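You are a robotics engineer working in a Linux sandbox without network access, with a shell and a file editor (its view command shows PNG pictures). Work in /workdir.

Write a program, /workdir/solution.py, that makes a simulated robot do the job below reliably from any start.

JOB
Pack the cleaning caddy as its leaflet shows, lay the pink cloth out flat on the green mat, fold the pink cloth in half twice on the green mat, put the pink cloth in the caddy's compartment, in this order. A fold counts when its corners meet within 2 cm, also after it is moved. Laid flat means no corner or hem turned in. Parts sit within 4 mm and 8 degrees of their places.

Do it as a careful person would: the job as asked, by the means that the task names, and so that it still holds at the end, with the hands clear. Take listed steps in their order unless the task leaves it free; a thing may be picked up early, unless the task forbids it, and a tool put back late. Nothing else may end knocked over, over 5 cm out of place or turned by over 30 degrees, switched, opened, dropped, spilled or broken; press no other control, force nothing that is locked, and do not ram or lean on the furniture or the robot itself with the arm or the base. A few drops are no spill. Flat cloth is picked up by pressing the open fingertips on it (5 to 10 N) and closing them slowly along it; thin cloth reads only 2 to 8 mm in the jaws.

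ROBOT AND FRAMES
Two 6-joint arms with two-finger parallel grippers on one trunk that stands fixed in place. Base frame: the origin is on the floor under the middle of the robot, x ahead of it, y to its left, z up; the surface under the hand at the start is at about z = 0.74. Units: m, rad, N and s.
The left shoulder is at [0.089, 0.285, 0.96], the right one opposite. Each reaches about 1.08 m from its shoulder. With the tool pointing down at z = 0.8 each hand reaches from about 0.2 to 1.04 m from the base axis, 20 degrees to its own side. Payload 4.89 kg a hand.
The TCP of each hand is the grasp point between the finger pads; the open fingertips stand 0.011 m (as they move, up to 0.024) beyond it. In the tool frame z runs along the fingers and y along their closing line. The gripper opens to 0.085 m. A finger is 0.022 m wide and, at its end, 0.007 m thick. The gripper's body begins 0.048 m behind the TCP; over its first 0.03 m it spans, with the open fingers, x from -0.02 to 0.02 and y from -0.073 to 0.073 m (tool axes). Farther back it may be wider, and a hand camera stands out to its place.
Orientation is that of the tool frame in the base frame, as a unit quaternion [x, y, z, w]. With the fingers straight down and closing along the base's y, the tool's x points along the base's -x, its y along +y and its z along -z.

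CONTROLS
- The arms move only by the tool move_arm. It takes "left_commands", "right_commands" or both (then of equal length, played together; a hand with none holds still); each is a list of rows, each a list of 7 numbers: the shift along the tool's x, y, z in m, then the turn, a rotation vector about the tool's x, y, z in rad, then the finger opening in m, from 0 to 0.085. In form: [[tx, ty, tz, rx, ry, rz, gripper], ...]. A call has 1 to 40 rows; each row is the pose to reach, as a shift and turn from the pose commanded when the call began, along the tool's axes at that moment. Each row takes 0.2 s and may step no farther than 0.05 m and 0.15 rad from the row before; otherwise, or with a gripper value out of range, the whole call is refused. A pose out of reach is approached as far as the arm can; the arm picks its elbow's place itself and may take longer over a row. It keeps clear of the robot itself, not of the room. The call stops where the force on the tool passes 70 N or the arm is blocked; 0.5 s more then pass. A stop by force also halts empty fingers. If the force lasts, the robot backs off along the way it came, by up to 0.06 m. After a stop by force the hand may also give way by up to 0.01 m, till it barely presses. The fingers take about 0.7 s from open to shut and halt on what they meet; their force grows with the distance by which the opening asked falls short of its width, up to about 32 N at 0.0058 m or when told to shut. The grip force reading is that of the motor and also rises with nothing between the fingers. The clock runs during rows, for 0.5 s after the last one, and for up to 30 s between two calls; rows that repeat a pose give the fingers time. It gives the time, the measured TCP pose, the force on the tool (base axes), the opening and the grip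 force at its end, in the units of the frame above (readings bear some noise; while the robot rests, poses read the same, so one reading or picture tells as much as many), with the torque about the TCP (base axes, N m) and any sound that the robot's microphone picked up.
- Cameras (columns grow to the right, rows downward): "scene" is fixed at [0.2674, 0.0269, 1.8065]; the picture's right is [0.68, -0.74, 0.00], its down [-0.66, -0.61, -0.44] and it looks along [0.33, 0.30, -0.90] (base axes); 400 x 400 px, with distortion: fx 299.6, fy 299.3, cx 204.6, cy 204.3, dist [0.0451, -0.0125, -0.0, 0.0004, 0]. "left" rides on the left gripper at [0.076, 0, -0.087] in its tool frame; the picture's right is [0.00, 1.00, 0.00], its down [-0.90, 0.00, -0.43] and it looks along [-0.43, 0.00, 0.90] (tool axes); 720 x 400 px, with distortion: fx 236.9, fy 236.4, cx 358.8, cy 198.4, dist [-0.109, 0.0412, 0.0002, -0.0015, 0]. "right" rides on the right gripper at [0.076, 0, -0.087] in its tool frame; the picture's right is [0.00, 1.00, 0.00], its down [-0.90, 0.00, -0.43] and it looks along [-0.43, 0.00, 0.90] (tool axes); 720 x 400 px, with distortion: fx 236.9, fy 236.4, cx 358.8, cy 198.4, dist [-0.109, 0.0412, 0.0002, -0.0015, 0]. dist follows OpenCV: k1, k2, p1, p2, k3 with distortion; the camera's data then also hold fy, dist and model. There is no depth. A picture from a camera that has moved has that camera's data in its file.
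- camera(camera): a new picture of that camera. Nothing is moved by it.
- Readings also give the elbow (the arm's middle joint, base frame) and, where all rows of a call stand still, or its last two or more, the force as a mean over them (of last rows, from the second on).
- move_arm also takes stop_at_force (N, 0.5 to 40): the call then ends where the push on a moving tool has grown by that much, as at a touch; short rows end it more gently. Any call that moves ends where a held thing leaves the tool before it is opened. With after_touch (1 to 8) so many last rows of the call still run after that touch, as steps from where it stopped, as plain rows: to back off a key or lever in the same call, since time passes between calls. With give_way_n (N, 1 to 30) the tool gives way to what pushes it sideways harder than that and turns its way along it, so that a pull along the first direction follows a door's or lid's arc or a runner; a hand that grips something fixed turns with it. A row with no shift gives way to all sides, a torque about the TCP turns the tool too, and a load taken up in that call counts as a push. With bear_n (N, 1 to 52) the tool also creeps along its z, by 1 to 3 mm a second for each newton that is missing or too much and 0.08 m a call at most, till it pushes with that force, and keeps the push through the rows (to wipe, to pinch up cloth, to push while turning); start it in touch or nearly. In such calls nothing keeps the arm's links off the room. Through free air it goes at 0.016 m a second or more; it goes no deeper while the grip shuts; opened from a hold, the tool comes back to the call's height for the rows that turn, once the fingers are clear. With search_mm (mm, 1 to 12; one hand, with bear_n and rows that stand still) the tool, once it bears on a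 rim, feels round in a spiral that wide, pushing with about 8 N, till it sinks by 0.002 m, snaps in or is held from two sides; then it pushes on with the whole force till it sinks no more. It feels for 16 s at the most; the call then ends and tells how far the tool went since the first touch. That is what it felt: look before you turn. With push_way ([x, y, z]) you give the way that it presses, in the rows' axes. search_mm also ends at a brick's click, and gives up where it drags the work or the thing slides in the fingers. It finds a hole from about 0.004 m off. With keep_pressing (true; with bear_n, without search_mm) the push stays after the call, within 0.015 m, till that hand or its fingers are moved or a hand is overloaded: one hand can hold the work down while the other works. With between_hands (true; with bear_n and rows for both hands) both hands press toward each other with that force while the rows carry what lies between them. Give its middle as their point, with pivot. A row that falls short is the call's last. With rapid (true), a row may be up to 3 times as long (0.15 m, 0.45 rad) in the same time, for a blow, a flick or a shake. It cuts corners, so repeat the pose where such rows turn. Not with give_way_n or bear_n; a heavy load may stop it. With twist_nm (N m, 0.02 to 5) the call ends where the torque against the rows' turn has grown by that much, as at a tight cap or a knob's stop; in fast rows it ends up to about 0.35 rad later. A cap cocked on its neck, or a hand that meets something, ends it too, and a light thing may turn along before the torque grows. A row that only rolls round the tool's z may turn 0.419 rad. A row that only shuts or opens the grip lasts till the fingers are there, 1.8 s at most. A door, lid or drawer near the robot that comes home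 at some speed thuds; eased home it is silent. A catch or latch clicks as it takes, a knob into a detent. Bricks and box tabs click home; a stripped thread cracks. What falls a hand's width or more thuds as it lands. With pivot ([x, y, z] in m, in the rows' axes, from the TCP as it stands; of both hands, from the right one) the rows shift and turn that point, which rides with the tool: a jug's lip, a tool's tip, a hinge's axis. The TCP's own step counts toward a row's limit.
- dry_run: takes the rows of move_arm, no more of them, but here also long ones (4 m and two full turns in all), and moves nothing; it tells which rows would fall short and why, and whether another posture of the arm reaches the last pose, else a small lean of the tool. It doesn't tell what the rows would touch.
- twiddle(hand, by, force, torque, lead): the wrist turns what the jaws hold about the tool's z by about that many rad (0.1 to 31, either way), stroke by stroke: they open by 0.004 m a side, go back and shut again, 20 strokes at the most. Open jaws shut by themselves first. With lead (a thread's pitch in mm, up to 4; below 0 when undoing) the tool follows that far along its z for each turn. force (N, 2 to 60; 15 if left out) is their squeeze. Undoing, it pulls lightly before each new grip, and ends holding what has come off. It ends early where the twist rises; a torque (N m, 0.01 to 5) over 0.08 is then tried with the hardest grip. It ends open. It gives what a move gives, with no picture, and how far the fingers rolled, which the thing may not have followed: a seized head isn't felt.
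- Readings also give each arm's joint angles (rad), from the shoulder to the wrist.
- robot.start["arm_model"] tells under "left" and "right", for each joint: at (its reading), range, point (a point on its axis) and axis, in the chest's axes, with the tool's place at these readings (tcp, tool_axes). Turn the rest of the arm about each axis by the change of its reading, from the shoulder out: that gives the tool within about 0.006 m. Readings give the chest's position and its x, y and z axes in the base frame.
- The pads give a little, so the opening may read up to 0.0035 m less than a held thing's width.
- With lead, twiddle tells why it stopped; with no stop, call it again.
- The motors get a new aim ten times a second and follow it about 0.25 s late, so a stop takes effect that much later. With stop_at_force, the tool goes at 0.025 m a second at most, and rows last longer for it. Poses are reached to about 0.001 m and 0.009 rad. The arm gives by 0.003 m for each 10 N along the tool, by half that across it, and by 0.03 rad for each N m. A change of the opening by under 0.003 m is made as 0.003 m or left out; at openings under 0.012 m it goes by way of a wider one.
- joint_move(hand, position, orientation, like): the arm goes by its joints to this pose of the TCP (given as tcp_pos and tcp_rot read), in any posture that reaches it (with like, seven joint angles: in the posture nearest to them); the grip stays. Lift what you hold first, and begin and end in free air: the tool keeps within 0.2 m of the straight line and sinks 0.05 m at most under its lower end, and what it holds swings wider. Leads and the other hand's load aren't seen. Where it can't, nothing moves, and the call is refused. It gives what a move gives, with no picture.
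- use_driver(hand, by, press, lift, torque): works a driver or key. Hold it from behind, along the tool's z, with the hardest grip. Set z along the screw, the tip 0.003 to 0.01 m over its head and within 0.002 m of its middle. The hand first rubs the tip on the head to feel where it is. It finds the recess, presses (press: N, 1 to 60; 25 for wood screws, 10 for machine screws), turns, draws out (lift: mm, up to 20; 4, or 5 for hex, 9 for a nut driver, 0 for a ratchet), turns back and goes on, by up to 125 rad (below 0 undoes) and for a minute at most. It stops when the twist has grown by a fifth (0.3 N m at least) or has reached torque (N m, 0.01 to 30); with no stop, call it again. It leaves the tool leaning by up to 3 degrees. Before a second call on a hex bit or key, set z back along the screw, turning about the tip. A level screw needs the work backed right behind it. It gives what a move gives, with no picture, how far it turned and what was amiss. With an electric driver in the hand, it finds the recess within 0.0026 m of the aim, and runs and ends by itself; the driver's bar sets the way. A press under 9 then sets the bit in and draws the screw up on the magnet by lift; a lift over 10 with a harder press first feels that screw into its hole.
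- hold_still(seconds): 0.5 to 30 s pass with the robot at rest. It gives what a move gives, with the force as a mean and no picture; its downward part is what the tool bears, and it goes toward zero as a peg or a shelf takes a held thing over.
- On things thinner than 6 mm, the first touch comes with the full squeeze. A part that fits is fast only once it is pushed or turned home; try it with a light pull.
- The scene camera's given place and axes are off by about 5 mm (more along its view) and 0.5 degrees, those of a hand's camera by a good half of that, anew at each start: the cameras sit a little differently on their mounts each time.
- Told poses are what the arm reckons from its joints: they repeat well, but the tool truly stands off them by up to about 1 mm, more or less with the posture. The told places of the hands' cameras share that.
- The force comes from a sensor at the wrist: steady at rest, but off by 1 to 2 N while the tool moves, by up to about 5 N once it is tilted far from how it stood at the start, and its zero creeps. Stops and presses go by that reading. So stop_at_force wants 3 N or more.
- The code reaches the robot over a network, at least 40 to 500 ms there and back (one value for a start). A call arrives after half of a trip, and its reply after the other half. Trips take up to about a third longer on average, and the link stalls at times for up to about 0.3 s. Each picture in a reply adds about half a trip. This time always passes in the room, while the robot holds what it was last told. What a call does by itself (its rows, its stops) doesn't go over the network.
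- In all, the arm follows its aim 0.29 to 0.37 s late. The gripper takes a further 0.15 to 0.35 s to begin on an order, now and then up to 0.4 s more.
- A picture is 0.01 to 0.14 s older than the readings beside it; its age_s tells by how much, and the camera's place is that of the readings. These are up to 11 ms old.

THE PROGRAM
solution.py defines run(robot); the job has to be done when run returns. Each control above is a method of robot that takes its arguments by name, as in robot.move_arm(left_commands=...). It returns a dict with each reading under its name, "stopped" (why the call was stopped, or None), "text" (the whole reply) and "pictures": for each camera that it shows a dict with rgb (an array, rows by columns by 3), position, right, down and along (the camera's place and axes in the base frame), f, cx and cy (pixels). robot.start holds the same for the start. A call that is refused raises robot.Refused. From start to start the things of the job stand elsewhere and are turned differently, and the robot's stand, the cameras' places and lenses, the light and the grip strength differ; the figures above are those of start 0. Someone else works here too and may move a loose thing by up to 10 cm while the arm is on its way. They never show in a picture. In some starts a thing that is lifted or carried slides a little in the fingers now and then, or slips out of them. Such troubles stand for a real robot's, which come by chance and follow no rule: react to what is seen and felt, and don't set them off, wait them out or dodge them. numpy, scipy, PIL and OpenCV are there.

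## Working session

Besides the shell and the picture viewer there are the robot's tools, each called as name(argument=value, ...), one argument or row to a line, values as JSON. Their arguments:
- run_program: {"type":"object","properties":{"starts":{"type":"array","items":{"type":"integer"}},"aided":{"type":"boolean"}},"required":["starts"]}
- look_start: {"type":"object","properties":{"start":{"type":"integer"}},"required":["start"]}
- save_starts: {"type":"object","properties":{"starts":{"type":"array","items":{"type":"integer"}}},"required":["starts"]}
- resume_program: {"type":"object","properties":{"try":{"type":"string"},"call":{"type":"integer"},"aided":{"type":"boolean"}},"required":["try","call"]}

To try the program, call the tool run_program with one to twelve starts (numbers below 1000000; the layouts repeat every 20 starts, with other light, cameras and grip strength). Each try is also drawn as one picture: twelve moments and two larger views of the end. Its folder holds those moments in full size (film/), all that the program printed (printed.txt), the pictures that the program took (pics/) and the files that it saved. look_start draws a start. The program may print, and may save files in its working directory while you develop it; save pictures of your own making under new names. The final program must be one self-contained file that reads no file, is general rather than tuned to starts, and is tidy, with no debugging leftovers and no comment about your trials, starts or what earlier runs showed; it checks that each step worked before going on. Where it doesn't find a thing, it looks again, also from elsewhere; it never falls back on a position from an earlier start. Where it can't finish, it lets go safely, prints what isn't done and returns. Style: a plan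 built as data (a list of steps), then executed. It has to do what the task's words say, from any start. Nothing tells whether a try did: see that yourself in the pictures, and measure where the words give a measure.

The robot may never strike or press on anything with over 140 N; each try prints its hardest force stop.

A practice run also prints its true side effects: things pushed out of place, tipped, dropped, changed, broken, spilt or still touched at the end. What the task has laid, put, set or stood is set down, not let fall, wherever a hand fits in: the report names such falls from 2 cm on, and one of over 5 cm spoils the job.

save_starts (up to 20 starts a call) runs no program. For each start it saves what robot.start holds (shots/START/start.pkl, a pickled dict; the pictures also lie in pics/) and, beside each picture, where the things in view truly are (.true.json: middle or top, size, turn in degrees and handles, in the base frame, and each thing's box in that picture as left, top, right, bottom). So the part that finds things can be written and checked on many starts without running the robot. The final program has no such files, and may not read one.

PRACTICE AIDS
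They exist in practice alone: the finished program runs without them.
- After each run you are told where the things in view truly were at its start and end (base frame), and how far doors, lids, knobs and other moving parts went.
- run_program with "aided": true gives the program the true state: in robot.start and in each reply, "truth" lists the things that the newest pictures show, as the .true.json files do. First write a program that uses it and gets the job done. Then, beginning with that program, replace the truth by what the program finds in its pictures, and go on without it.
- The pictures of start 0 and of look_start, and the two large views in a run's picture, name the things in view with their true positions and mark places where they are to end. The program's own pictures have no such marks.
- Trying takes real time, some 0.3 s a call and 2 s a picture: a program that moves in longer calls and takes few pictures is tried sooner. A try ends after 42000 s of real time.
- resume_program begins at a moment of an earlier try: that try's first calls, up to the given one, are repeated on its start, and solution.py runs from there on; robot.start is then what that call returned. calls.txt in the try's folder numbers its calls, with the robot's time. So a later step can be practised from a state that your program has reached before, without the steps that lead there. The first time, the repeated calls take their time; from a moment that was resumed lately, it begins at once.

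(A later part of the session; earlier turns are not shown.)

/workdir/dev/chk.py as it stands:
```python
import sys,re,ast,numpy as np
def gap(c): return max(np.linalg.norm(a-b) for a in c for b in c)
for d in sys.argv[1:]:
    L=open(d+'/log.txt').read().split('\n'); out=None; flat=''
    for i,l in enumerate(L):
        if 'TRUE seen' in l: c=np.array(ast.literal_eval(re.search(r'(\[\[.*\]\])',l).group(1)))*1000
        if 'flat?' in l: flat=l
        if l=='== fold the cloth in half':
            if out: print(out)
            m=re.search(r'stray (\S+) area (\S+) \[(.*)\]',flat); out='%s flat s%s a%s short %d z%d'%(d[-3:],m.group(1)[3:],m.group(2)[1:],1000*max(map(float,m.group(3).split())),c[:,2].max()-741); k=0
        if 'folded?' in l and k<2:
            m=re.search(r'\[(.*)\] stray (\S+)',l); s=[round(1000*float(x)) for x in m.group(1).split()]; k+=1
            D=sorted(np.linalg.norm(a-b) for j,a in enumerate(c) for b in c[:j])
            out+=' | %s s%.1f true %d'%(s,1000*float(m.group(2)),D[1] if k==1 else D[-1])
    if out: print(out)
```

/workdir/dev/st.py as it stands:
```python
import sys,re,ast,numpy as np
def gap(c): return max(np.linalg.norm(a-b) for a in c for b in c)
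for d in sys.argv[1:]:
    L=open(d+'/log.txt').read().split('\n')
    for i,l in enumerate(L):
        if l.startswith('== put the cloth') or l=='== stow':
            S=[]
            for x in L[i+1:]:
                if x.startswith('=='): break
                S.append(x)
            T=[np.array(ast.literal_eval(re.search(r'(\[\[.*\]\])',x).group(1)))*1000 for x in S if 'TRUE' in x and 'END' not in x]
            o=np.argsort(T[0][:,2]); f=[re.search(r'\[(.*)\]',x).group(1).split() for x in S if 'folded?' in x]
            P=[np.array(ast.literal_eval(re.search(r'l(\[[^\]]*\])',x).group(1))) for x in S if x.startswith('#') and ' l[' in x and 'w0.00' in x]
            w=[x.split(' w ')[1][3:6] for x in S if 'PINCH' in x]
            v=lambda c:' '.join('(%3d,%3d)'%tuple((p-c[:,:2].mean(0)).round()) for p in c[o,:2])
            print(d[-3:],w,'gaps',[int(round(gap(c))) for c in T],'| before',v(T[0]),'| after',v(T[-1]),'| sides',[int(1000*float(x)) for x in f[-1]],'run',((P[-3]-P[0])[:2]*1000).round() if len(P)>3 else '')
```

run_program(
  starts=[700,704,705,706,709,710,711,712,713,714,715,718],
  aided=true,
)

```text
start 700: the program ran to its end; ended at 585 s after 225 calls; force stops 0; side effects: none; picture: runs/055_start700/film.png
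truly, at the start (base frame, m): alcohol bottle middle [0.467, 0.598, 0.789], turned -179.0 degrees; contact cleaner can middle [0.588, 0.188, 0.792], turned 20.0 degrees; swab tube middle [0.496, 0.526, 0.785], turned 5.0 degrees; flux pen middle [0.533, 0.389, 0.799], turned -90.0 degrees; grease pot middle [0.545, 0.267, 0.765], turned 113.0 degrees; solder tube middle [0.561, 0.494, 0.783], turned -114.0 degrees; pink cloth middle [0.78, 0.014, 0.76], its own corners [[0.758, -0.008, 0.741], [0.719, 0.052, 0.759], [0.707, 0.011, 0.761], [0.876, -0.089, 0.741]], 24% lying open; green mat top [0.798, -0.012, 0.74], turned 90.0 degrees; caddy's compartment top [0.71, 0.373, 0.745], turned 90.0 degrees; cleaning caddy middle [0.71, 0.435, 0.755], turned -90.0 degrees; direction contact pad middle [0.523, -0.25, 0.75], turned -90.0 degrees
truly, at the end (base frame, m): alcohol bottle middle [0.777, 0.565, 0.794], turned -168.0 degrees; contact cleaner can middle [0.776, 0.506, 0.797], turned 20.0 degrees; swab tube middle [0.71, 0.565, 0.79], turned 7.0 degrees; flux pen middle [0.71, 0.506, 0.804], turned -90.0 degrees; grease pot middle [0.644, 0.566, 0.77], turned 113.0 degrees; solder tube middle [0.644, 0.506, 0.788], turned -114.0 degrees; pink cloth middle [0.718, 0.367, 0.751], its own corners [[0.665, 0.277, 0.748], [0.661, 0.282, 0.75], [0.656, 0.292, 0.749], [0.665, 0.292, 0.752]], 26% lying open; green mat top [0.798, -0.012, 0.74], turned 90.0 degrees; caddy's compartment top [0.71, 0.373, 0.745], turned 90.0 degrees; button contact pad middle [0.523, -0.325, 0.75], turned -90.0 degrees; direction contact pad middle [0.523, -0.25, 0.75], turned -90.0 degrees; menu contact pad middle [0.523, -0.395, 0.75], turned -90.0 degrees; front shell middle [0.613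, -0.315, 0.752], turned -90.0 degrees; pad circuit board middle [0.523, -0.53, 0.753], turned -90.0 degrees; back shell middle [0.613, -0.52, 0.748], turned -90.0 degrees; cleaning caddy middle [0.71, 0.435, 0.755], turned -90.0 degrees
Done.

start 704: the program ran to its end; ended at 472 s after 201 calls; force stops 0; side effects: none; picture: runs/055_start704/film.png
truly, at the start (base frame, m): alcohol bottle middle [0.559, 0.608, 0.789], turned 175.0 degrees; contact cleaner can middle [0.557, 0.214, 0.792], turned 102.0 degrees; swab tube middle [0.552, 0.507, 0.785], turned -143.0 degrees; flux pen middle [0.533, 0.439, 0.799], turned -90.0 degrees; grease pot middle [0.47, 0.279, 0.765], turned -25.0 degrees; solder tube middle [0.494, 0.394, 0.783], turned 7.0 degrees; pink cloth middle [0.723, 0.134, 0.76], its own corners [[0.692, 0.104, 0.741], [0.652, 0.162, 0.764], [0.644, 0.14, 0.766], [0.844, 0.056, 0.741]], 24% lying open; green mat top [0.798, 0.038, 0.74], turned 90.0 degrees; caddy's compartment top [0.71, 0.423, 0.745], turned 90.0 degrees; direction contact pad middle [0.523, -0.2, 0.75], turned -90.0 degrees; cleaning caddy middle [0.71, 0.485, 0.755], turned -90.0 degrees; direction key middle [0.713, -0.215, 0.747], turned -90.0 degrees; menu key middle [0.773, -0.165, 0.747], turned -90.0 degrees; front shell middle [0.613, -0.265, 0.752], turned -90.0 degrees; button contact pad middle [0.523, -0.275, 0.75], turned -90.0 degrees
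truly, at the end (base frame, m): alcohol bottle middle [0.775, 0.615, 0.794], turned 176.0 degrees; contact cleaner can middle [0.775, 0.557, 0.797], turned 102.0 degrees; swab tube middle [0.71, 0.614, 0.79], turned 107.0 degrees; flux pen middle [0.71, 0.557, 0.804], turned -90.0 degrees; grease pot middle [0.643, 0.615, 0.77], turned -24.0 degrees; solder tube middle [0.644, 0.557, 0.788], turned 7.0 degrees; pink cloth middle [0.716, 0.419, 0.751], its own corners [[0.65, 0.348, 0.747], [0.654, 0.338, 0.746], [0.659, 0.333, 0.746], [0.659, 0.349, 0.753]], 26% lying open; green mat top [0.798, 0.038, 0.74], turned 90.0 degrees; caddy's compartment top [0.71, 0.423, 0.745], turned 90.0 degrees; button contact pad middle [0.523, -0.275, 0.75], turned -90.0 degrees; direction contact pad middle [0.523, -0.2, 0.75], turned -90.0 degrees; menu contact pad middle [0.523, -0.345, 0.75], turned -90.0 degrees; front shell middle [0.613, -0.265, 0.752], turned -90.0 degrees; pad circuit board middle [0.523, -0.48, 0.753], turned -90.0 degrees; back shell middle [0.613, -0.47, 0.748], turned -90.0 degrees; cleaning caddy middle [0.71, 0.485, 0.755], turned -90.0 degrees
Done.

start 705: the program ran to its end; ended at 582 s after 246 calls; force stops 0; side effects: none; picture: runs/055_start705/film.png
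truly, at the start (base frame, m): alcohol bottle middle [0.596, 0.582, 0.789], turned -135.0 degrees; contact cleaner can middle [0.659, 0.295, 0.792], turned 60.0 degrees; swab tube middle [0.631, 0.692, 0.785], turned -57.0 degrees; flux pen middle [0.633, 0.489, 0.799], turned -90.0 degrees; grease pot middle [0.62, 0.424, 0.765], turned 30.0 degrees; solder tube middle [0.588, 0.354, 0.783], turned 53.0 degrees; pink cloth middle [0.833, 0.084, 0.76], its own corners [[0.816, 0.044, 0.741], [0.757, 0.123, 0.751], [0.798, 0.139, 0.789], [0.967, 0.054, 0.741]], 23% lying open; green mat top [0.898, 0.088, 0.74], turned 90.0 degrees; caddy's compartment top [0.81, 0.473, 0.745], turned 90.0 degrees; direction contact pad middle [0.623, -0.15, 0.75], turned -90.0 degrees; button contact pad middle [0.623, -0.225, 0.75], turned -90.0 degrees; front shell middle [0.713, -0.215, 0.752], turned -90.0 degrees; direction key middle [0.813, -0.165, 0.747], turned -90.0 degrees; menu contact pad middle [0.623, -0.295, 0.75], turned -90.0 degrees; menu key middle [0.873, -0.115, 0.747], turned -90.0 degrees; menu key middle [0.873, -0.165, 0.747], turned -90.0 degrees
truly, at the end (base frame, m): alcohol bottle middle [0.877, 0.664, 0.794], turned -135.0 degrees; contact cleaner can middle [0.876, 0.607, 0.797], turned 59.0 degrees; swab tube middle [0.81, 0.665, 0.79], turned -56.0 degrees; flux pen middle [0.81, 0.606, 0.804], turned -90.0 degrees; grease pot middle [0.745, 0.664, 0.77], turned 30.0 degrees; solder tube middle [0.744, 0.606, 0.788], turned 52.0 degrees; pink cloth middle [0.81, 0.473, 0.75], its own corners [[0.749, 0.393, 0.746], [0.755, 0.399, 0.757], [0.745, 0.4, 0.749], [0.744, 0.395, 0.747]], 26% lying open; green mat top [0.898, 0.088, 0.74], turned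 90.0 degrees; caddy's compartment top [0.81, 0.473, 0.745], turned 90.0 degrees; button contact pad middle [0.623, -0.225, 0.75], turned -90.0 degrees; direction contact pad middle [0.623, -0.15, 0.75], turned -90.0 degrees; menu contact pad middle [0.623, -0.295, 0.75], turned -90.0 degrees; front shell middle [0.713, -0.215, 0.752], turned -90.0 degrees; pad circuit board middle [0.623, -0.43, 0.753], turned -90.0 degrees
Done.

start 706: the program ran to its end; ended at 499 s after 222 calls; force stops 0; side effects: none; picture: runs/055_start706/film.png
truly, at the start (base frame, m): alcohol bottle middle [0.592, 0.543, 0.789], turned 175.0 degrees; contact cleaner can middle [0.684, 0.223, 0.792], turned -151.0 degrees; swab tube middle [0.647, 0.367, 0.785], turned 5.0 degrees; flux pen middle [0.633, 0.439, 0.799], turned -90.0 degrees; grease pot middle [0.771, 0.264, 0.765], turned -105.0 degrees; solder tube middle [0.666, 0.584, 0.783], turned -147.0 degrees; pink cloth middle [0.885, 0.076, 0.759], its own corners [[0.848, 0.04, 0.741], [0.807, 0.097, 0.768], [0.824, 0.052, 0.787], [1.012, 0.019, 0.742]], 23% lying open; green mat top [0.898, 0.038, 0.74], turned 90.0 degrees; caddy's compartment top [0.81, 0.423, 0.745], turned 90.0 degrees; direction contact pad middle [0.623, -0.2, 0.75], turned -90.0 degrees; button contact pad middle [0.623, -0.275, 0.75], turned -90.0 degrees; front shell middle [0.713, -0.265, 0.752], turned -90.0 degrees; direction key middle [0.813, -0.215, 0.747], turned -90.0 degrees; menu key middle [0.873, -0.165, 0.747], turned -90.0 degrees; menu key middle [0.873, -0.215, 0.747], turned -90.0 degrees; menu contact pad middle [0.623, -0.345, 0.75], turned -90.0 degrees
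truly, at the end (base frame, m): alcohol bottle middle [0.877, 0.614, 0.794], turned 174.0 degrees; contact cleaner can middle [0.877, 0.556, 0.797], turned -154.0 degrees; swab tube middle [0.81, 0.615, 0.79], turned 5.0 degrees; flux pen middle [0.811, 0.556, 0.804], turned -90.0 degrees; grease pot middle [0.744, 0.615, 0.77], turned -102.0 degrees; solder tube middle [0.744, 0.557, 0.788], turned -147.0 degrees; pink cloth middle [0.815, 0.425, 0.75], its own corners [[0.748, 0.35, 0.748], [0.746, 0.352, 0.749], [0.753, 0.351, 0.754], [0.752, 0.347, 0.746]], 26% lying open; green mat top [0.898, 0.038, 0.74], turned 90.0 degrees; caddy's compartment top [0.81, 0.422, 0.745], turned 90.0 degrees; button contact pad middle [0.623, -0.275, 0.75], turned -90.0 degrees; direction contact pad middle [0.623, -0.2, 0.75], turned -90.0 degrees; menu contact pad middle [0.623, -0.345, 0.75], turned -90.0 degrees; front shell middle [0.713, -0.265, 0.752], turned -90.0 degrees; pad circuit board middle [0.623, -0.48, 0.753], turned -90.0 degrees
Done.

start 709: the program ran to its end; ended at 508 s after 233 calls; force stops 0; side effects: none; picture: runs/055_start709/film.png
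truly, at the start (base frame, m): alcohol bottle middle [0.485, 0.375, 0.789], turned -51.0 degrees; contact cleaner can middle [0.429, 0.465, 0.792], turned 169.0 degrees; swab tube middle [0.512, 0.679, 0.785], turned -27.0 degrees; flux pen middle [0.483, 0.489, 0.799], turned -90.0 degrees; grease pot middle [0.492, 0.178, 0.765], turned 18.0 degrees; solder tube middle [0.594, 0.229, 0.783], turned 138.0 degrees; pink cloth middle [0.726, 0.088, 0.758], its own corners [[0.699, 0.069, 0.741], [0.664, 0.127, 0.769], [0.653, 0.105, 0.769], [0.847, 0.0, 0.743]], 25% lying open; green mat top [0.748, 0.088, 0.74], turned 90.0 degrees; caddy's compartment top [0.66, 0.473, 0.745], turned 90.0 degrees; cleaning caddy middle [0.66, 0.535, 0.755], turned -90.0 degrees; direction contact pad middle [0.473, -0.15, 0.75], turned -90.0 degrees; button contact pad middle [0.473, -0.225, 0.75], turned -90.0 degrees; front shell middle [0.563, -0.215, 0.752], turned -90.0 degrees; direction key middle [0.663, -0.165, 0.747], turned -90.0 degrees; menu key middle [0.723, -0.115, 0.747], turned -90.0 degrees; menu key middle [0.723, -0.165, 0.747], turned -90.0 degrees
truly, at the end (base frame, m): alcohol bottle middle [0.726, 0.665, 0.794], turned -52.0 degrees; contact cleaner can middle [0.726, 0.608, 0.797], turned 169.0 degrees; swab tube middle [0.659, 0.665, 0.79], turned -27.0 degrees; flux pen middle [0.66, 0.607, 0.804], turned -89.0 degrees; grease pot middle [0.594, 0.665, 0.77], turned 19.0 degrees; solder tube middle [0.594, 0.608, 0.788], turned 138.0 degrees; pink cloth middle [0.658, 0.477, 0.75], its own corners [[0.592, 0.409, 0.753], [0.586, 0.412, 0.75], [0.592, 0.398, 0.748], [0.598, 0.396, 0.746]], 26% lying open; green mat top [0.748, 0.088, 0.74], turned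 90.0 degrees; caddy's compartment top [0.66, 0.473, 0.745], turned 90.0 degrees; button contact pad middle [0.473, -0.225, 0.75], turned -90.0 degrees; direction contact pad middle [0.473, -0.15, 0.75], turned -90.0 degrees; menu contact pad middle [0.473, -0.295, 0.75], turned -90.0 degrees; front shell middle [0.563, -0.215, 0.752], turned -90.0 degrees; pad circuit board middle [0.473, -0.43, 0.753], turned -90.0 degrees; back shell middle [0.563, -0.42, 0.748], turned -90.0 degrees; cleaning caddy middle [0.66, 0.535, 0.755], turned -90.0 degrees
Could not pack the contact cleaner can: the contact cleaner can has slipped from the fingers.
Done.

start 710: the program ran to its end; ended at 559 s after 264 calls; force stops 0; side effects: none; picture: runs/055_start710/film.png
truly, at the start (base frame, m): alcohol bottle middle [0.438, 0.141, 0.789], turned -151.0 degrees; contact cleaner can middle [0.526, 0.054, 0.792], turned -63.0 degrees; swab tube middle [0.403, 0.429, 0.785], turned -97.0 degrees; flux pen middle [0.433, 0.339, 0.799], turned -90.0 degrees; grease pot middle [0.535, 0.124, 0.765], turned 60.0 degrees; solder tube middle [0.39, 0.257, 0.783], turned -163.0 degrees; pink cloth middle [0.604, -0.081, 0.763], its own corners [[0.604, -0.112, 0.741], [0.526, -0.074, 0.749], [0.594, -0.144, 0.79], [0.744, -0.073, 0.745]], 20% lying open; green mat top [0.698, -0.062, 0.74], turned 90.0 degrees; caddy's compartment top [0.61, 0.323, 0.745], turned 90.0 degrees; menu key middle [0.673, -0.265, 0.747], turned -90.0 degrees; direction key middle [0.613, -0.315, 0.747], turned -90.0 degrees; menu key middle [0.673, -0.315, 0.747], turned -90.0 degrees; cleaning caddy middle [0.61, 0.385, 0.755], turned -90.0 degrees; front shell middle [0.513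, -0.365, 0.752], turned -90.0 degrees; direction contact pad middle [0.423, -0.3, 0.75], turned -90.0 degrees; button contact pad middle [0.423, -0.375, 0.75], turned -90.0 degrees
truly, at the end (base frame, m): alcohol bottle middle [0.678, 0.515, 0.794], turned -152.0 degrees; contact cleaner can middle [0.678, 0.457, 0.797], turned -66.0 degrees; swab tube middle [0.612, 0.515, 0.79], turned 31.0 degrees; flux pen middle [0.612, 0.456, 0.804], turned -90.0 degrees; grease pot middle [0.546, 0.514, 0.77], turned 60.0 degrees; solder tube middle [0.546, 0.457, 0.788], turned -166.0 degrees; pink cloth middle [0.612, 0.327, 0.75], its own corners [[0.547, 0.254, 0.752], [0.549, 0.251, 0.753], [0.544, 0.26, 0.757], [0.54, 0.26, 0.757]], 26% lying open; green mat top [0.698, -0.062, 0.74], turned 90.0 degrees; caddy's compartment top [0.612, 0.323, 0.745], turned 90.0 degrees; button contact pad middle [0.423, -0.375, 0.75], turned -90.0 degrees; direction contact pad middle [0.423, -0.3, 0.75], turned -90.0 degrees; menu contact pad middle [0.423, -0.445, 0.75], turned -90.0 degrees; front shell middle [0.513, -0.365, 0.752], turned -90.0 degrees; pad circuit board middle [0.423, -0.58, 0.753], turned -90.0 degrees; back shell middle [0.513, -0.57, 0.748], turned -90.0 degrees; cleaning caddy middle [0.612, 0.385, 0.755], turned -90.0 degrees
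Could not pack the contact cleaner can: the contact cleaner can has slipped from the fingers.
Could not pack the swab tube: stopped in row 7 (left hand): the held thing left the tool; the commanded pose is now the measured one.
Done.

start 711: the program ran to its end; ended at 575 s after 247 calls; force stops 0; side effects: none; picture: runs/055_start711/film.png
truly, at the start (base frame, m): alcohol bottle middle [0.492, 0.388, 0.789], turned -75.0 degrees; contact cleaner can middle [0.512, 0.208, 0.792], turned 35.0 degrees; swab tube middle [0.554, 0.534, 0.785], turned 160.0 degrees; flux pen middle [0.533, 0.339, 0.799], turned -90.0 degrees; grease pot middle [0.483, 0.542, 0.765], turned -143.0 degrees; solder tube middle [0.534, 0.463, 0.783], turned -18.0 degrees; pink cloth middle [0.699, 0.017, 0.759], its own corners [[0.676, -0.008, 0.741], [0.634, 0.041, 0.763], [0.62, 0.032, 0.764], [0.797, -0.08, 0.741]], 25% lying open; green mat top [0.798, -0.062, 0.74], turned 90.0 degrees; caddy's compartment top [0.71, 0.323, 0.745], turned 90.0 degrees; cleaning caddy middle [0.71, 0.385, 0.755], turned -90.0 degrees; direction contact pad middle [0.523, -0.3, 0.75], turned -90.0 degrees; direction key middle [0.713, -0.315, 0.747], turned -90.0 degrees; menu key middle [0.773, -0.265, 0.747], turned -90.0 degrees; front shell middle [0.613, -0.365, 0.752], turned -90.0 degrees; button contact pad middle [0.523, -0.375, 0.75], turned -90.0 degrees; menu key middle [0.773, -0.315, 0.747], turned -90.0 degrees
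truly, at the end (base frame, m): alcohol bottle middle [0.776, 0.514, 0.794], turned -66.0 degrees; contact cleaner can middle [0.776, 0.457, 0.797], turned 35.0 degrees; swab tube middle [0.71, 0.516, 0.79], turned 160.0 degrees; flux pen middle [0.71, 0.457, 0.804], turned -90.0 degrees; grease pot middle [0.645, 0.515, 0.77], turned -173.0 degrees; solder tube middle [0.645, 0.457, 0.788], turned -19.0 degrees; pink cloth middle [0.712, 0.325, 0.749], its own corners [[0.64, 0.253, 0.746], [0.639, 0.256, 0.749], [0.647, 0.254, 0.755], [0.645, 0.25, 0.746]], 25% lying open; green mat top [0.798, -0.062, 0.74], turned 90.0 degrees; caddy's compartment top [0.71, 0.323, 0.745], turned 90.0 degrees; button contact pad middle [0.523, -0.375, 0.75], turned -90.0 degrees; direction contact pad middle [0.523, -0.3, 0.75], turned -90.0 degrees; menu contact pad middle [0.523, -0.445, 0.75], turned -90.0 degrees; front shell middle [0.613, -0.365, 0.752], turned -90.0 degrees; pad circuit board middle [0.523, -0.58, 0.753], turned -90.0 degrees; back shell middle [0.613, -0.57, 0.748], turned -90.0 degrees; cleaning caddy middle [0.71, 0.385, 0.755], turned -90.0 degrees
Done.

start 712: the program ran to its end; ended at 811 s after 281 calls; force stops 0; side effects: none; picture: runs/055_start712/film.png
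truly, at the start (base frame, m): alcohol bottle middle [0.464, 0.338, 0.789], turned -45.0 degrees; contact cleaner can middle [0.614, 0.293, 0.792], turned 23.0 degrees; swab tube middle [0.448, 0.543, 0.785], turned -53.0 degrees; flux pen middle [0.433, 0.489, 0.799], turned -90.0 degrees; grease pot middle [0.416, 0.421, 0.765], turned -124.0 degrees; solder tube middle [0.394, 0.667, 0.783], turned 67.0 degrees; pink cloth middle [0.577, 0.136, 0.763], its own corners [[0.558, 0.097, 0.741], [0.498, 0.178, 0.756], [0.532, 0.123, 0.792], [0.704, 0.09, 0.742]], 22% lying open; green mat top [0.698, 0.088, 0.74], turned 90.0 degrees; caddy's compartment top [0.61, 0.473, 0.745], turned 90.0 degrees; direction contact pad middle [0.423, -0.15, 0.75], turned -90.0 degrees; cleaning caddy middle [0.61, 0.535, 0.755], turned -90.0 degrees; direction key middle [0.613, -0.165, 0.747], turned -90.0 degrees; menu key middle [0.673, -0.115, 0.747], turned -90.0 degrees; front shell middle [0.513, -0.215, 0.752], turned -90.0 degrees; button contact pad middle [0.423, -0.225, 0.75], turned -90.0 degrees; menu key middle [0.673, -0.165, 0.747], turned -90.0 degrees
truly, at the end (base frame, m): alcohol bottle middle [0.675, 0.666, 0.794], turned -47.0 degrees; contact cleaner can middle [0.675, 0.608, 0.797], turned 22.0 degrees; swab tube middle [0.609, 0.665, 0.79], turned -44.0 degrees; flux pen middle [0.609, 0.608, 0.804], turned -93.0 degrees; grease pot middle [0.543, 0.666, 0.77], turned -154.0 degrees; solder tube middle [0.543, 0.608, 0.788], turned 65.0 degrees; pink cloth middle [0.605, 0.482, 0.751], its own corners [[0.536, 0.413, 0.751], [0.544, 0.413, 0.756], [0.54, 0.403, 0.746], [0.536, 0.408, 0.751]], 26% lying open; green mat top [0.698, 0.088, 0.74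], turned 90.0 degrees; caddy's compartment top [0.61, 0.473, 0.745], turned 90.0 degrees; button contact pad middle [0.423, -0.225, 0.75], turned -90.0 degrees; direction contact pad middle [0.423, -0.15, 0.75], turned -90.0 degrees; menu contact pad middle [0.423, -0.295, 0.75], turned -90.0 degrees; front shell middle [0.513, -0.215, 0.752], turned -90.0 degrees; pad circuit board middle [0.423, -0.43, 0.753], turned -90.0 degrees; back shell middle [0.513, -0.42, 0.748], turned -90.0 degrees; cleaning caddy middle [0.61, 0.535, 0.755], turned -90.0 degrees
Could not pack the alcohol bottle: stopped in row 4 (left hand): the held thing left the tool; the commanded pose is now the measured one.
Done.

start 713: the program ran to its end; ended at 540 s after 227 calls; force stops 0; side effects: none; picture: runs/055_start713/film.png
truly, at the start (base frame, m): alcohol bottle middle [0.498, 0.172, 0.789], turned 67.0 degrees; contact cleaner can middle [0.449, 0.504, 0.792], turned -34.0 degrees; swab tube middle [0.456, 0.308, 0.785], turned 156.0 degrees; flux pen middle [0.483, 0.389, 0.799], turned -90.0 degrees; grease pot middle [0.516, 0.241, 0.765], turned -167.0 degrees; solder tube middle [0.499, 0.592, 0.783], turned -147.0 degrees; pink cloth middle [0.6, 0.055, 0.758], its own corners [[0.595, 0.001, 0.741], [0.531, 0.076, 0.758], [0.538, 0.02, 0.767], [0.747, 0.058, 0.743]], 24% lying open; green mat top [0.748, -0.012, 0.74], turned 90.0 degrees; caddy's compartment top [0.66, 0.373, 0.745], turned 90.0 degrees; direction contact pad middle [0.473, -0.25, 0.75], turned -90.0 degrees; cleaning caddy middle [0.66, 0.435, 0.755], turned -90.0 degrees; menu key middle [0.723, -0.215, 0.747], turned -90.0 degrees; direction key middle [0.663,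 -0.265, 0.747], turned -90.0 degrees; front shell middle [0.563, -0.315, 0.752], turned -90.0 degrees; menu key middle [0.723, -0.265, 0.747], turned -90.0 degrees; button contact pad middle [0.473, -0.325, 0.75], turned -90.0 degrees
truly, at the end (base frame, m): alcohol bottle middle [0.729, 0.564, 0.794], turned 71.0 degrees; contact cleaner can middle [0.729, 0.507, 0.797], turned -35.0 degrees; swab tube middle [0.662, 0.565, 0.79], turned 157.0 degrees; flux pen middle [0.662, 0.506, 0.804], turned -91.0 degrees; grease pot middle [0.596, 0.564, 0.77], turned -168.0 degrees; solder tube middle [0.597, 0.507, 0.788], turned -147.0 degrees; pink cloth middle [0.664, 0.375, 0.75], its own corners [[0.598, 0.298, 0.747], [0.598, 0.304, 0.752], [0.606, 0.302, 0.761], [0.602, 0.294, 0.746]], 26% lying open; green mat top [0.748, -0.012, 0.74], turned 90.0 degrees; caddy's compartment top [0.661, 0.373, 0.745], turned 90.0 degrees; button contact pad middle [0.473, -0.325, 0.75], turned -90.0 degrees; direction contact pad middle [0.473, -0.25, 0.75], turned -90.0 degrees; menu contact pad middle [0.473, -0.395, 0.75], turned -90.0 degrees; front shell middle [0.563, -0.315, 0.752], turned -90.0 degrees; pad circuit board middle [0.473, -0.53, 0.753], turned -90.0 degrees; back shell middle [0.563, -0.52, 0.748], turned -90.0 degrees; cleaning caddy middle [0.661, 0.435, 0.755], turned -90.0 degrees
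Done.

start 714: the program ran to its end; ended at 596 s after 243 calls; force stops 0; side effects: none; picture: runs/055_start714/film.png
truly, at the start (base frame, m): alcohol bottle middle [0.412, 0.552, 0.789], turned 103.0 degrees; contact cleaner can middle [0.381, 0.339, 0.792], turned 46.0 degrees; swab tube middle [0.448, 0.398, 0.785], turned -54.0 degrees; flux pen middle [0.433, 0.489, 0.799], turned -90.0 degrees; grease pot middle [0.406, 0.65, 0.765], turned -48.0 degrees; solder tube middle [0.468, 0.685, 0.783], turned -115.0 degrees; pink cloth middle [0.66, 0.127, 0.759], its own corners [[0.642, 0.097, 0.741], [0.584, 0.138, 0.771], [0.593, 0.128, 0.77], [0.778, 0.08, 0.741]], 24% lying open; green mat top [0.698, 0.088, 0.74], turned 90.0 degrees; caddy's compartment top [0.61, 0.473, 0.745], turned 90.0 degrees; direction contact pad middle [0.423, -0.15, 0.75], turned -90.0 degrees; direction key middle [0.613, -0.165, 0.747], turned -90.0 degrees; front shell middle [0.513, -0.215, 0.752], turned -90.0 degrees; button contact pad middle [0.423, -0.225, 0.75], turned -90.0 degrees; menu contact pad middle [0.423, -0.295, 0.75], turned -90.0 degrees
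truly, at the end (base frame, m): alcohol bottle middle [0.677, 0.666, 0.794], turned -157.0 degrees; contact cleaner can middle [0.677, 0.607, 0.797], turned 46.0 degrees; swab tube middle [0.61, 0.665, 0.79], turned -53.0 degrees; flux pen middle [0.61, 0.607, 0.804], turned -90.0 degrees; grease pot middle [0.545, 0.665, 0.77], turned -58.0 degrees; solder tube middle [0.544, 0.608, 0.788], turned -116.0 degrees; pink cloth middle [0.606, 0.485, 0.751], its own corners [[0.534, 0.414, 0.746], [0.542, 0.416, 0.751], [0.53, 0.417, 0.748], [0.531, 0.421, 0.747]], 25% lying open; green mat top [0.698, 0.088, 0.74], turned 90.0 degrees; caddy's compartment top [0.61, 0.473, 0.745], turned 90.0 degrees; button contact pad middle [0.423, -0.225, 0.75], turned -90.0 degrees; direction contact pad middle [0.423, -0.15, 0.75], turned -90.0 degrees; menu contact pad middle [0.423, -0.295, 0.75], turned -90.0 degrees; front shell middle [0.513, -0.215, 0.752], turned -90.0 degrees; pad circuit board middle [0.423, -0.43, 0.753], turned -90.0 degrees; back shell middle [0.513, -0.42, 0.748], turned -90.0 degrees; cleaning caddy middle [0.61, 0.535, 0.755], turned -90.0 degrees
Done.

start 715: the program ran to its end; ended at 1121 s after 409 calls; force stops 0; side effects: none; picture: runs/055_start715/film.png
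truly, at the start (base frame, m): alcohol bottle middle [0.533, 0.404, 0.789], turned -107.0 degrees; contact cleaner can middle [0.67, 0.143, 0.792], turned -36.0 degrees; swab tube middle [0.49, 0.501, 0.785], turned -173.0 degrees; flux pen middle [0.533, 0.339, 0.799], turned -90.0 degrees; grease pot middle [0.554, 0.236, 0.765], turned -174.0 degrees; solder tube middle [0.551, 0.066, 0.783], turned -163.0 degrees; pink cloth middle [0.74, -0.042, 0.758], its own corners [[0.708, -0.084, 0.741], [0.679, -0.009, 0.766], [0.704, -0.073, 0.785], [0.832, -0.131, 0.741]], 24% lying open; green mat top [0.798, -0.062, 0.74], turned 90.0 degrees; caddy's compartment top [0.71, 0.323, 0.745], turned 90.0 degrees; cleaning caddy middle [0.71, 0.385, 0.755], turned -90.0 degrees; direction contact pad middle [0.523, -0.3, 0.75], turned -90.0 degrees; direction key middle [0.713, -0.315, 0.747], turned -90.0 degrees; menu key middle [0.773, -0.265, 0.747], turned -90.0 degrees; front shell middle [0.613, -0.365, 0.752], turned -90.0 degrees; button contact pad middle [0.523, -0.375, 0.75], turned -90.0 degrees; menu key middle [0.773, -0.315, 0.747], turned -90.0 degrees
truly, at the end (base frame, m): alcohol bottle middle [0.776, 0.516, 0.794], turned -174.0 degrees; contact cleaner can middle [0.777, 0.457, 0.797], turned -36.0 degrees; swab tube middle [0.71, 0.514, 0.79], turned -173.0 degrees; flux pen middle [0.71, 0.456, 0.804], turned -90.0 degrees; grease pot middle [0.644, 0.515, 0.77], turned -174.0 degrees; solder tube middle [0.645, 0.457, 0.788], turned -166.0 degrees; pink cloth middle [0.646, 0.007, 0.742], its own corners [[0.51, 0.157, 0.744], [0.791, 0.15, 0.741], [0.787, -0.135, 0.742], [0.501, -0.124, 0.756]], 96% lying open; green mat top [0.798,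 -0.062, 0.74], turned 90.0 degrees; caddy's compartment top [0.71, 0.323, 0.745], turned 90.0 degrees; cleaning caddy middle [0.71, 0.385, 0.755], turned -90.0 degrees; leaflet middle [1.002, 0.342, 0.873], turned -97.0 degrees; menu key middle [0.773, -0.265, 0.747], turned -90.0 degrees; direction contact pad middle [0.523, -0.3, 0.75], turned -90.0 degrees; menu key middle [0.773, -0.315, 0.747], turned -90.0 degrees; direction key middle [0.713, -0.315, 0.747], turned -90.0 degrees
Could not pack the alcohol bottle: stopped in row 8 (left hand): the held thing left the tool; the commanded pose is now the measured one.
Could not fold the cloth in half: the fold is not neat.
Could not fold the cloth in half again: the fold is not neat.
TIME UP

start 718: the program ran to its end; ended at 515 s after 222 calls; force stops 0; side effects: none; picture: runs/055_start718/film.png
truly, at the start (base frame, m): alcohol bottle middle [0.407, 0.268, 0.789], turned -39.0 degrees; contact cleaner can middle [0.435, 0.159, 0.792], turned 141.0 degrees; swab tube middle [0.451, 0.531, 0.785], turned -117.0 degrees; flux pen middle [0.433, 0.439, 0.799], turned -90.0 degrees; grease pot middle [0.437, 0.378, 0.765], turned 177.0 degrees; solder tube middle [0.381, 0.502, 0.783], turned -14.0 degrees; pink cloth middle [0.612, 0.047, 0.757], its own corners [[0.595, 0.021, 0.741], [0.534, 0.067, 0.762], [0.523, 0.062, 0.765], [0.763, 0.0, 0.751]], 26% lying open; green mat top [0.698, 0.038, 0.74], turned 90.0 degrees; caddy's compartment top [0.61, 0.423, 0.745], turned 90.0 degrees; cleaning caddy middle [0.61, 0.485, 0.755], turned -90.0 degrees; menu key middle [0.673, -0.165, 0.747], turned -90.0 degrees; direction key middle [0.613, -0.215, 0.747], turned -90.0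 degrees; direction contact pad middle [0.423, -0.2, 0.75], turned -90.0 degrees; menu key middle [0.673, -0.215, 0.747], turned -90.0 degrees; front shell middle [0.513, -0.265, 0.752], turned -90.0 degrees; button contact pad middle [0.423, -0.275, 0.75], turned -90.0 degrees
truly, at the end (base frame, m): alcohol bottle middle [0.673, 0.617, 0.794], turned -38.0 degrees; contact cleaner can middle [0.673, 0.559, 0.797], turned 141.0 degrees; swab tube middle [0.607, 0.616, 0.79], turned -158.0 degrees; flux pen middle [0.607, 0.559, 0.804], turned -89.0 degrees; grease pot middle [0.542, 0.617, 0.77], turned 177.0 degrees; solder tube middle [0.542, 0.557, 0.788], turned -14.0 degrees; pink cloth middle [0.61, 0.422, 0.751], its own corners [[0.545, 0.348, 0.75], [0.545, 0.345, 0.748], [0.547, 0.342, 0.746], [0.553, 0.349, 0.751]], 25% lying open; green mat top [0.698, 0.038, 0.74], turned 90.0 degrees; caddy's compartment top [0.608, 0.424, 0.745], turned 90.0 degrees; button contact pad middle [0.423, -0.275, 0.75], turned -90.0 degrees; direction contact pad middle [0.423, -0.2, 0.75], turned -90.0 degrees; menu contact pad middle [0.423, -0.345, 0.75], turned -90.0 degrees; front shell middle [0.513, -0.265, 0.752], turned -90.0 degrees; pad circuit board middle [0.423, -0.48, 0.753], turned -90.0 degrees; back shell middle [0.513, -0.47, 0.748], turned -90.0 degrees; cleaning caddy middle [0.608, 0.486, 0.755], turned -90.0 degrees
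Done.
```

```bash
cd /workdir; python3 dev/chk.py runs/055_*; python3 dev/st.py runs/055_* | cut -c1-200; python3 dev/f1.py runs/055_* | cut -c1-200; python3 dev/f3.py runs/055_*
```

```text
700 flat s05 a.999 short 16 z1 | [148, 295, 149, 298] s4.3 true 6 | [149, 149, 147, 150] s5.1 true 8
704 flat s05 a.989 short 20 z0 | [151, 292, 146, 296] s5.2 true 4 | [148, 149, 148, 150] s4.8 true 8
705 flat s05 a.989 short 20 z6 | [149, 292, 147, 294] s4.7 true 9 | [149, 150, 145, 149] s6.2 true 10
706 flat s06 a.978 short 25 z3 | [150, 293, 147, 293] s4.2 true 8 | [150, 151, 143, 148] s5.0 true 10
709 flat s06 a.989 short 25 z0 | [148, 296, 150, 296] s5.4 true 7 | [151, 150, 148, 149] s6.6 true 17
710 flat s06 a.994 short 22 z2 | [148, 294, 149, 298] s4.6 true 5 | [152, 151, 146, 149] s5.9 true 14
711 flat s05 a.991 short 18 z2 | [151, 292, 150, 298] s5.1 true 5 | [148, 148, 148, 149] s3.3 true 9
712 flat s05 a.991 short 19 z7 | [148, 292, 148, 300] s4.3 true 12 | [146, 149, 146, 150] s3.7 true 11
713 flat s05 a.984 short 25 z8 | [148, 298, 147, 293] s7.2 true 13 | [149, 149, 148, 149] s4.5 true 15
714 flat s07 a.987 short 23 z0 | [147, 298, 149, 294] s6.4 true 7 | [152, 150, 142, 147] s5.0 true 9
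715 flat s05 a.987 short 23 z2 | [145, 301, 147, 308] s14.5 true 28
715 flat s05 a.980 short 25 z14 | [146, 294, 147, 297] s6.5 true 16 | [176, 158, 140, 173] s33.9 true 99
718 flat s07 a.987 short 28 z1 | [149, 292, 148, 297] s4.6 true 8 | [147, 147, 145, 149] s3.1 true 5
700 ['045'] gaps [9, 9, 10, 12, 24, 17, 18] | before (  2, -3) (  0,  0) ( -4,  3) (  1,  0) | after (  3, -9) ( -1, -4) ( -6,  6) (  3,  6) | sides [164, 152, 127, 135] run [ 40. 206.]
704 ['036'] gaps [9, 10, 10, 10, 23, 18, 18] | before ( -1, -1) (  3, -3) ( -3,  3) (  2,  0) | after ( -2, -4) (  4, -9) ( -6,  6) (  4,  7) | sides [160, 153, 139, 137] run [ 36. 212.]
705 ['040'] gaps [9, 13, 12, 11, 15, 15, 15] | before (  3, -2) ( -3,  0) ( -2,  2) (  2, -1) | after (  1, -4) ( -4, -2) ( -3,  3) (  7,  2) | sides [153, 152, 134, 136] run [ 43. 212.]
706 ['040'] gaps [11, 12, 12, 12, 10, 8, 9] | before (  4, -5) (  2,  3) ( -4,  3) (  0,  0) | after (  2, -3) ( -2,  0) ( -4,  2) (  3,  1) | sides [148, 152, 141, 140] run [ 43. 210.]
709 ['032'] gaps [18, 19, 19, 19, 17, 22, 20] | before (  5, -6) ( -4,  9) ( -1, -3) (  0,  0) | after (  6, -8) ( -6,  8) (  0, -6) (  0,  5) | sides [166, 157, 135, 138] run [ 37. 207.]
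710 ['036'] gaps [14, 14, 15, 14, 10, 14, 13] | before (  2, -1) (  3, -6) ( -4,  5) ( -2,  3) | after (  2, -2) (  4, -5) ( -5,  4) ( -1,  4) | sides [153, 151, 140, 143] run [ 43. 172.]
711 ['040'] gaps [9, 9, 9, 10, 12, 10, 11] | before (  4, -2) ( -1,  2) ( -3,  2) ( -1, -2) | after (  2, -3) ( -3,  0) ( -4,  3) (  4,  1) | sides [150, 153, 139, 141] run [ 44. 171.]
712 ['032'] gaps [9, 10, 12, 11, 9, 14, 15] | before (  2, -2) ( -1,  2) ( -2,  0) (  2, -1) | after (  1, -6) ( -3, -1) ( -3,  4) (  5,  4) | sides [150, 150, 137, 139] run [ 42. 205.]
713 ['041'] gaps [15, 14, 14, 13, 19, 17, 17] | before (  4, -5) (  0,  3) ( -2,  6) (  0, -4) | after (  1, -6) ( -3, -2) ( -3,  4) (  5,  2) | sides [157, 150, 137, 141] run [ 34. 214.]
714 ['079'] gaps [10, 11, 11, 11, 12, 12, 13] | before (  1,  2) ( -3, -4) ( -1,  4) (  4, -4) | after (  0, -3) ( -4,  0) ( -3,  4) (  8, -1) | sides [151, 150, 134, 136] run [ 38. 208.]
718 ['048'] gaps [6, 7, 7, 7, 13, 10, 10] | before (  2, -2) (  0,  2) ( -2,  1) (  0,  0) | after (  0, -4) ( -2, -1) ( -2,  2) (  6,  3) | sides [154, 150, 130, 134] run [ 36. 211.]
700 off   0.5  -0.2 w [32, 27] drawn L [17. 17.] R [16. 16.] | hang zL [34. 33.] zR [33. 36.] dy   1   7 | laid dy   6   3
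704 off  -0.7  -0.6 w [31, 23] drawn L [17. 16.] R [17. 15.] | hang zL [33. 34.] zR [33. 33.] dy   6   1 | laid dy   4   3
705 off  -2.2  -2.3 w [32, 28] drawn L [18. 19.] R [15. 15.] | hang zL [33. 35.] zR [32. 36.] dy   8   4 | laid dy   3  -1
706 off   1.7   2.1 w [28, 28] drawn L [16. 13.] R [18. 14.] | hang zL [34. 38.] zR [33. 36.] dy   7   8 | laid dy   4   7
709 off  -1.7  -2.2 w [27, 27] drawn L [17. 17.] R [16. 15.] | hang zL [36. 34.] zR [35. 33.] dy   1   4 | laid dy   2   5
710 off  -2.0  -1.6 w [28, 28] drawn L [16. 18.] R [14. 16.] | hang zL [37. 32.] zR [37. 31.] dy   1   2 | laid dy   2   5
711 off  -0.1  -2.4 w [32, 28] drawn L [16. 18.] R [16. 16.] | hang zL [34. 35.] zR [33. 34.] dy   2   1 | laid dy   5   4
712 off   0.8   0.5 w [27, 27] drawn L [16. 15.] R [18. 16.] | hang zL [35. 36.] zR [37. 35.] dy   5  15 | laid dy   3   2
713 off  -1.8  -1.1 w [28, 35] drawn L [16. 18.] R [15. 14.] | hang zL [34. 38.] zR [33. 35.] dy   9   5 | laid dy   2   5
714 off  -0.0  -1.4 w [26, 26] drawn L [14. 15.] R [17. 13.] | hang zL [33. 34.] zR [36. 35.] dy   3   1 | laid dy   3   2
715 off   0.6  -0.6 w [36, 28] drawn L [16. 16.] R [20. 15.] | hang zL [36. 35.] zR [72. 36.] dy  13  11 | laid dy -25   4
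715 off  -0.0  -2.8 w [28, 28] drawn L [14. 14.] R [14. 13.] | hang zL [34. 35.] zR [33. 38.] dy   5  17 | laid dy   4  -1
718 off   0.5   1.9 w [27, 27] drawn L [15. 16.] R [17. 17.] | hang zL [35. 35.] zR [36. 34.] dy   1   2 | laid dy   3   7
700 w [47, 60] r later [45, 45, 45] tcp-y minus bot [6. 8.] top [12. 12.] z 767.3 drawn bot [19. 14.] top [19. 14.] gap 8
704 w [52, 65] r later [44, 44, 44] tcp-y minus bot [ 6. 10.] top [10.  7.] z 767.6 drawn bot [18. 17.] top [18. 15.] gap 8
705 w [47, 64] r later [60, 44, 47] tcp-y minus bot [5. 8.] top [9. 7.] z 768.9 drawn bot [18. 13.] top [18. 14.] gap 10
706 w [40, 43] r later [43, 40, 43] tcp-y minus bot [6. 4.] top [10. 12.] z 767.5 drawn bot [18. 13.] top [18. 15.] gap 10
709 w [44, 61] r later [53, 47, 53] tcp-y minus bot [9. 3.] top [11.  9.] z 767.8 drawn bot [13. 17.] top [17. 17.] gap 17
710 w [43, 49] r later [43, 43, 43] tcp-y minus bot [7. 5.] top [ 9. 10.] z 767.9 drawn bot [15. 15.] top [17. 15.] gap 13
711 w [36, 44] r later [44, 40, 40] tcp-y minus bot [5. 4.] top [10.  8.] z 767.8 drawn bot [19. 15.] top [21. 15.] gap 9
712 w [32, 44] r later [40, 40, 40] tcp-y minus bot [ 8. 10.] top [11. 12.] z 767.8 drawn bot [21. 20.] top [24. 23.] gap 11
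713 w [28, 52] r later [52, 49, 52] tcp-y minus bot [8. 0.] top [10.  6.] z 767.8 drawn bot [17. 16.] top [17. 17.] gap 15
714 w [53, 43] r later [43, 40, 40] tcp-y minus bot [7. 7.] top [10.  9.] z 768.2 drawn bot [25. 20.] top [28. 21.] gap 9
715 w [32, 59] r later [23, 23, 23] tcp-y minus bot [8. 8.] top [12.  7.] z 768.4 drawn bot [20. 18.] top [28. 19.] gap 99
718 w [41, 47] r later [47, 44, 44] tcp-y minus bot [8. 5.] top [12. 12.] z 767.9 drawn bot [17. 21.] top [17. 21.] gap 5
```

```bash
cd /workdir; ls; ls dev; cat dev/strip.py; wc -l dev/*.py | tail -70
```

```text
__pycache__
dev
my
pics
runs
shots
solution.py
start0
a_core.py
b_room.py
base.py
brief.sh
c_sight.py
camlib.py
chk.py
d_items.py
e1.py
e2.py
e3.py
e4.py
e5.py
e_common.py
ed.py
f1.py
f2.sh
f3.py
f_bench.py
films.py
g_pack.py
h_outline.py
head.txt
i_cloth.py
i_cloth_v1.py
i_cloth_v2.py
j_fold.py
k_plan.py
landings.py
lint.py
mk.sh
mode.py
mont.py
notes.py
off.py
r1.py
r10.py
r11.py
r12.py
r13.py
r14.py
r15.py
r2.py
r2b.py
r4.py
r5.py
r6.py
r7.py
r8.py
r9.py
short.sh
snaps.py
st.py
strip.py
sum.py
t1.py
t10.py
t11.py
t12.py
t13.py
t14.py
t15.py
t16.py
t17.py
t18.py
t19.py
t2.py
t20.py
t21.py
t22.py
t23.py
t24.py
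t25.py
t26.py
t27.py
t28.py
t29.py
t3.py
t30.py
t31.py
t32.py
t33.py
t34.py
t35.py
t36.py
t37.py
t38.py
t4.py
t5.py
t6.py
t7.py
t8.py
t9.py
truth.py
v10
v11
v12
v3
v4
v5
v6
v7
v8
v9
vec.py
w.sh
z_debug.py
zoom.py
zs.py
"""Builds the clean solution from the sources: drops the statements that only log."""
import ast, re, sys
PARTS = 'a_core b_room c_sight d_items f_bench g_pack h_outline i_cloth j_fold k_plan'.split()
DEBUG = {'log', 'show', 'film', 'record', 'note_pinch', 'note_hang', 'note_choice', 'note_fallen', 'note_lifted'}
text = open('/workdir/dev/head.txt').read() + ''.join(open('/workdir/dev/%s.py' % p).read() for p in PARTS)
lines, drop = text.split('\n'), set()
for node in ast.walk(ast.parse(text)):
    if isinstance(node, ast.Expr) and isinstance(node.value, ast.Call) and getattr(node.value.func, 'id', None) in DEBUG:
        assert not lines[node.lineno - 1][:node.col_offset].strip() and not lines[node.end_lineno - 1][node.end_col_offset:].strip(), lines[node.lineno - 1]
        drop.update(range(node.lineno - 1, node.end_lineno))
text = '\n'.join(line for i, line in enumerate(lines) if i not in drop)
text = re.sub(r'except Trouble as trouble:\n(?!.*trouble)', 'except Trouble:\n', text)
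text = re.sub(r'\n{4,}', '\n\n\n', text).rstrip('\n') + '\n'
ast.parse(text)
open(sys.argv[1], 'w').write(text)
    56 dev/k_plan.py
    23 dev/landings.py
    15 dev/lint.py
     2 dev/mode.py
    14 dev/mont.py
     9 dev/notes.py
     8 dev/off.py
    12 dev/r1.py
    12 dev/r10.py
    17 dev/r11.py
     8 dev/r12.py
    20 dev/r13.py
    16 dev/r14.py
     9 dev/r15.py
    15 dev/r2.py
     9 dev/r2b.py
    10 dev/r4.py
     7 dev/r5.py
    23 dev/r6.py
     8 dev/r7.py
    19 dev/r8.py
     7 dev/r9.py
     9 dev/snaps.py
    16 dev/st.py
    15 dev/strip.py
    14 dev/sum.py
    11 dev/t1.py
    40 dev/t10.py
    28 dev/t11.py
    22 dev/t12.py
    13 dev/t13.py
    12 dev/t14.py
    30 dev/t15.py
    20 dev/t16.py
    15 dev/t17.py
    38 dev/t18.py
    14 dev/t19.py
    15 dev/t2.py
    22 dev/t20.py
    18 dev/t21.py
    17 dev/t22.py
    24 dev/t23.py
    18 dev/t24.py
    21 dev/t25.py
    13 dev/t26.py
    31 dev/t27.py
    11 dev/t28.py
    10 dev/t29.py
    17 dev/t3.py
    46 dev/t30.py
    17 dev/t31.py
    12 dev/t32.py
    13 dev/t33.py
    19 dev/t34.py
     9 dev/t35.py
    14 dev/t36.py
    20 dev/t37.py
    23 dev/t38.py
    17 dev/t4.py
    25 dev/t5.py
    12 dev/t6.py
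    17 dev/t7.py
    38 dev/t8.py
    29 dev/t9.py
     7 dev/truth.py
    20 dev/vec.py
   109 dev/z_debug.py
    18 dev/zoom.py
    14 dev/zs.py
  4238 total
```

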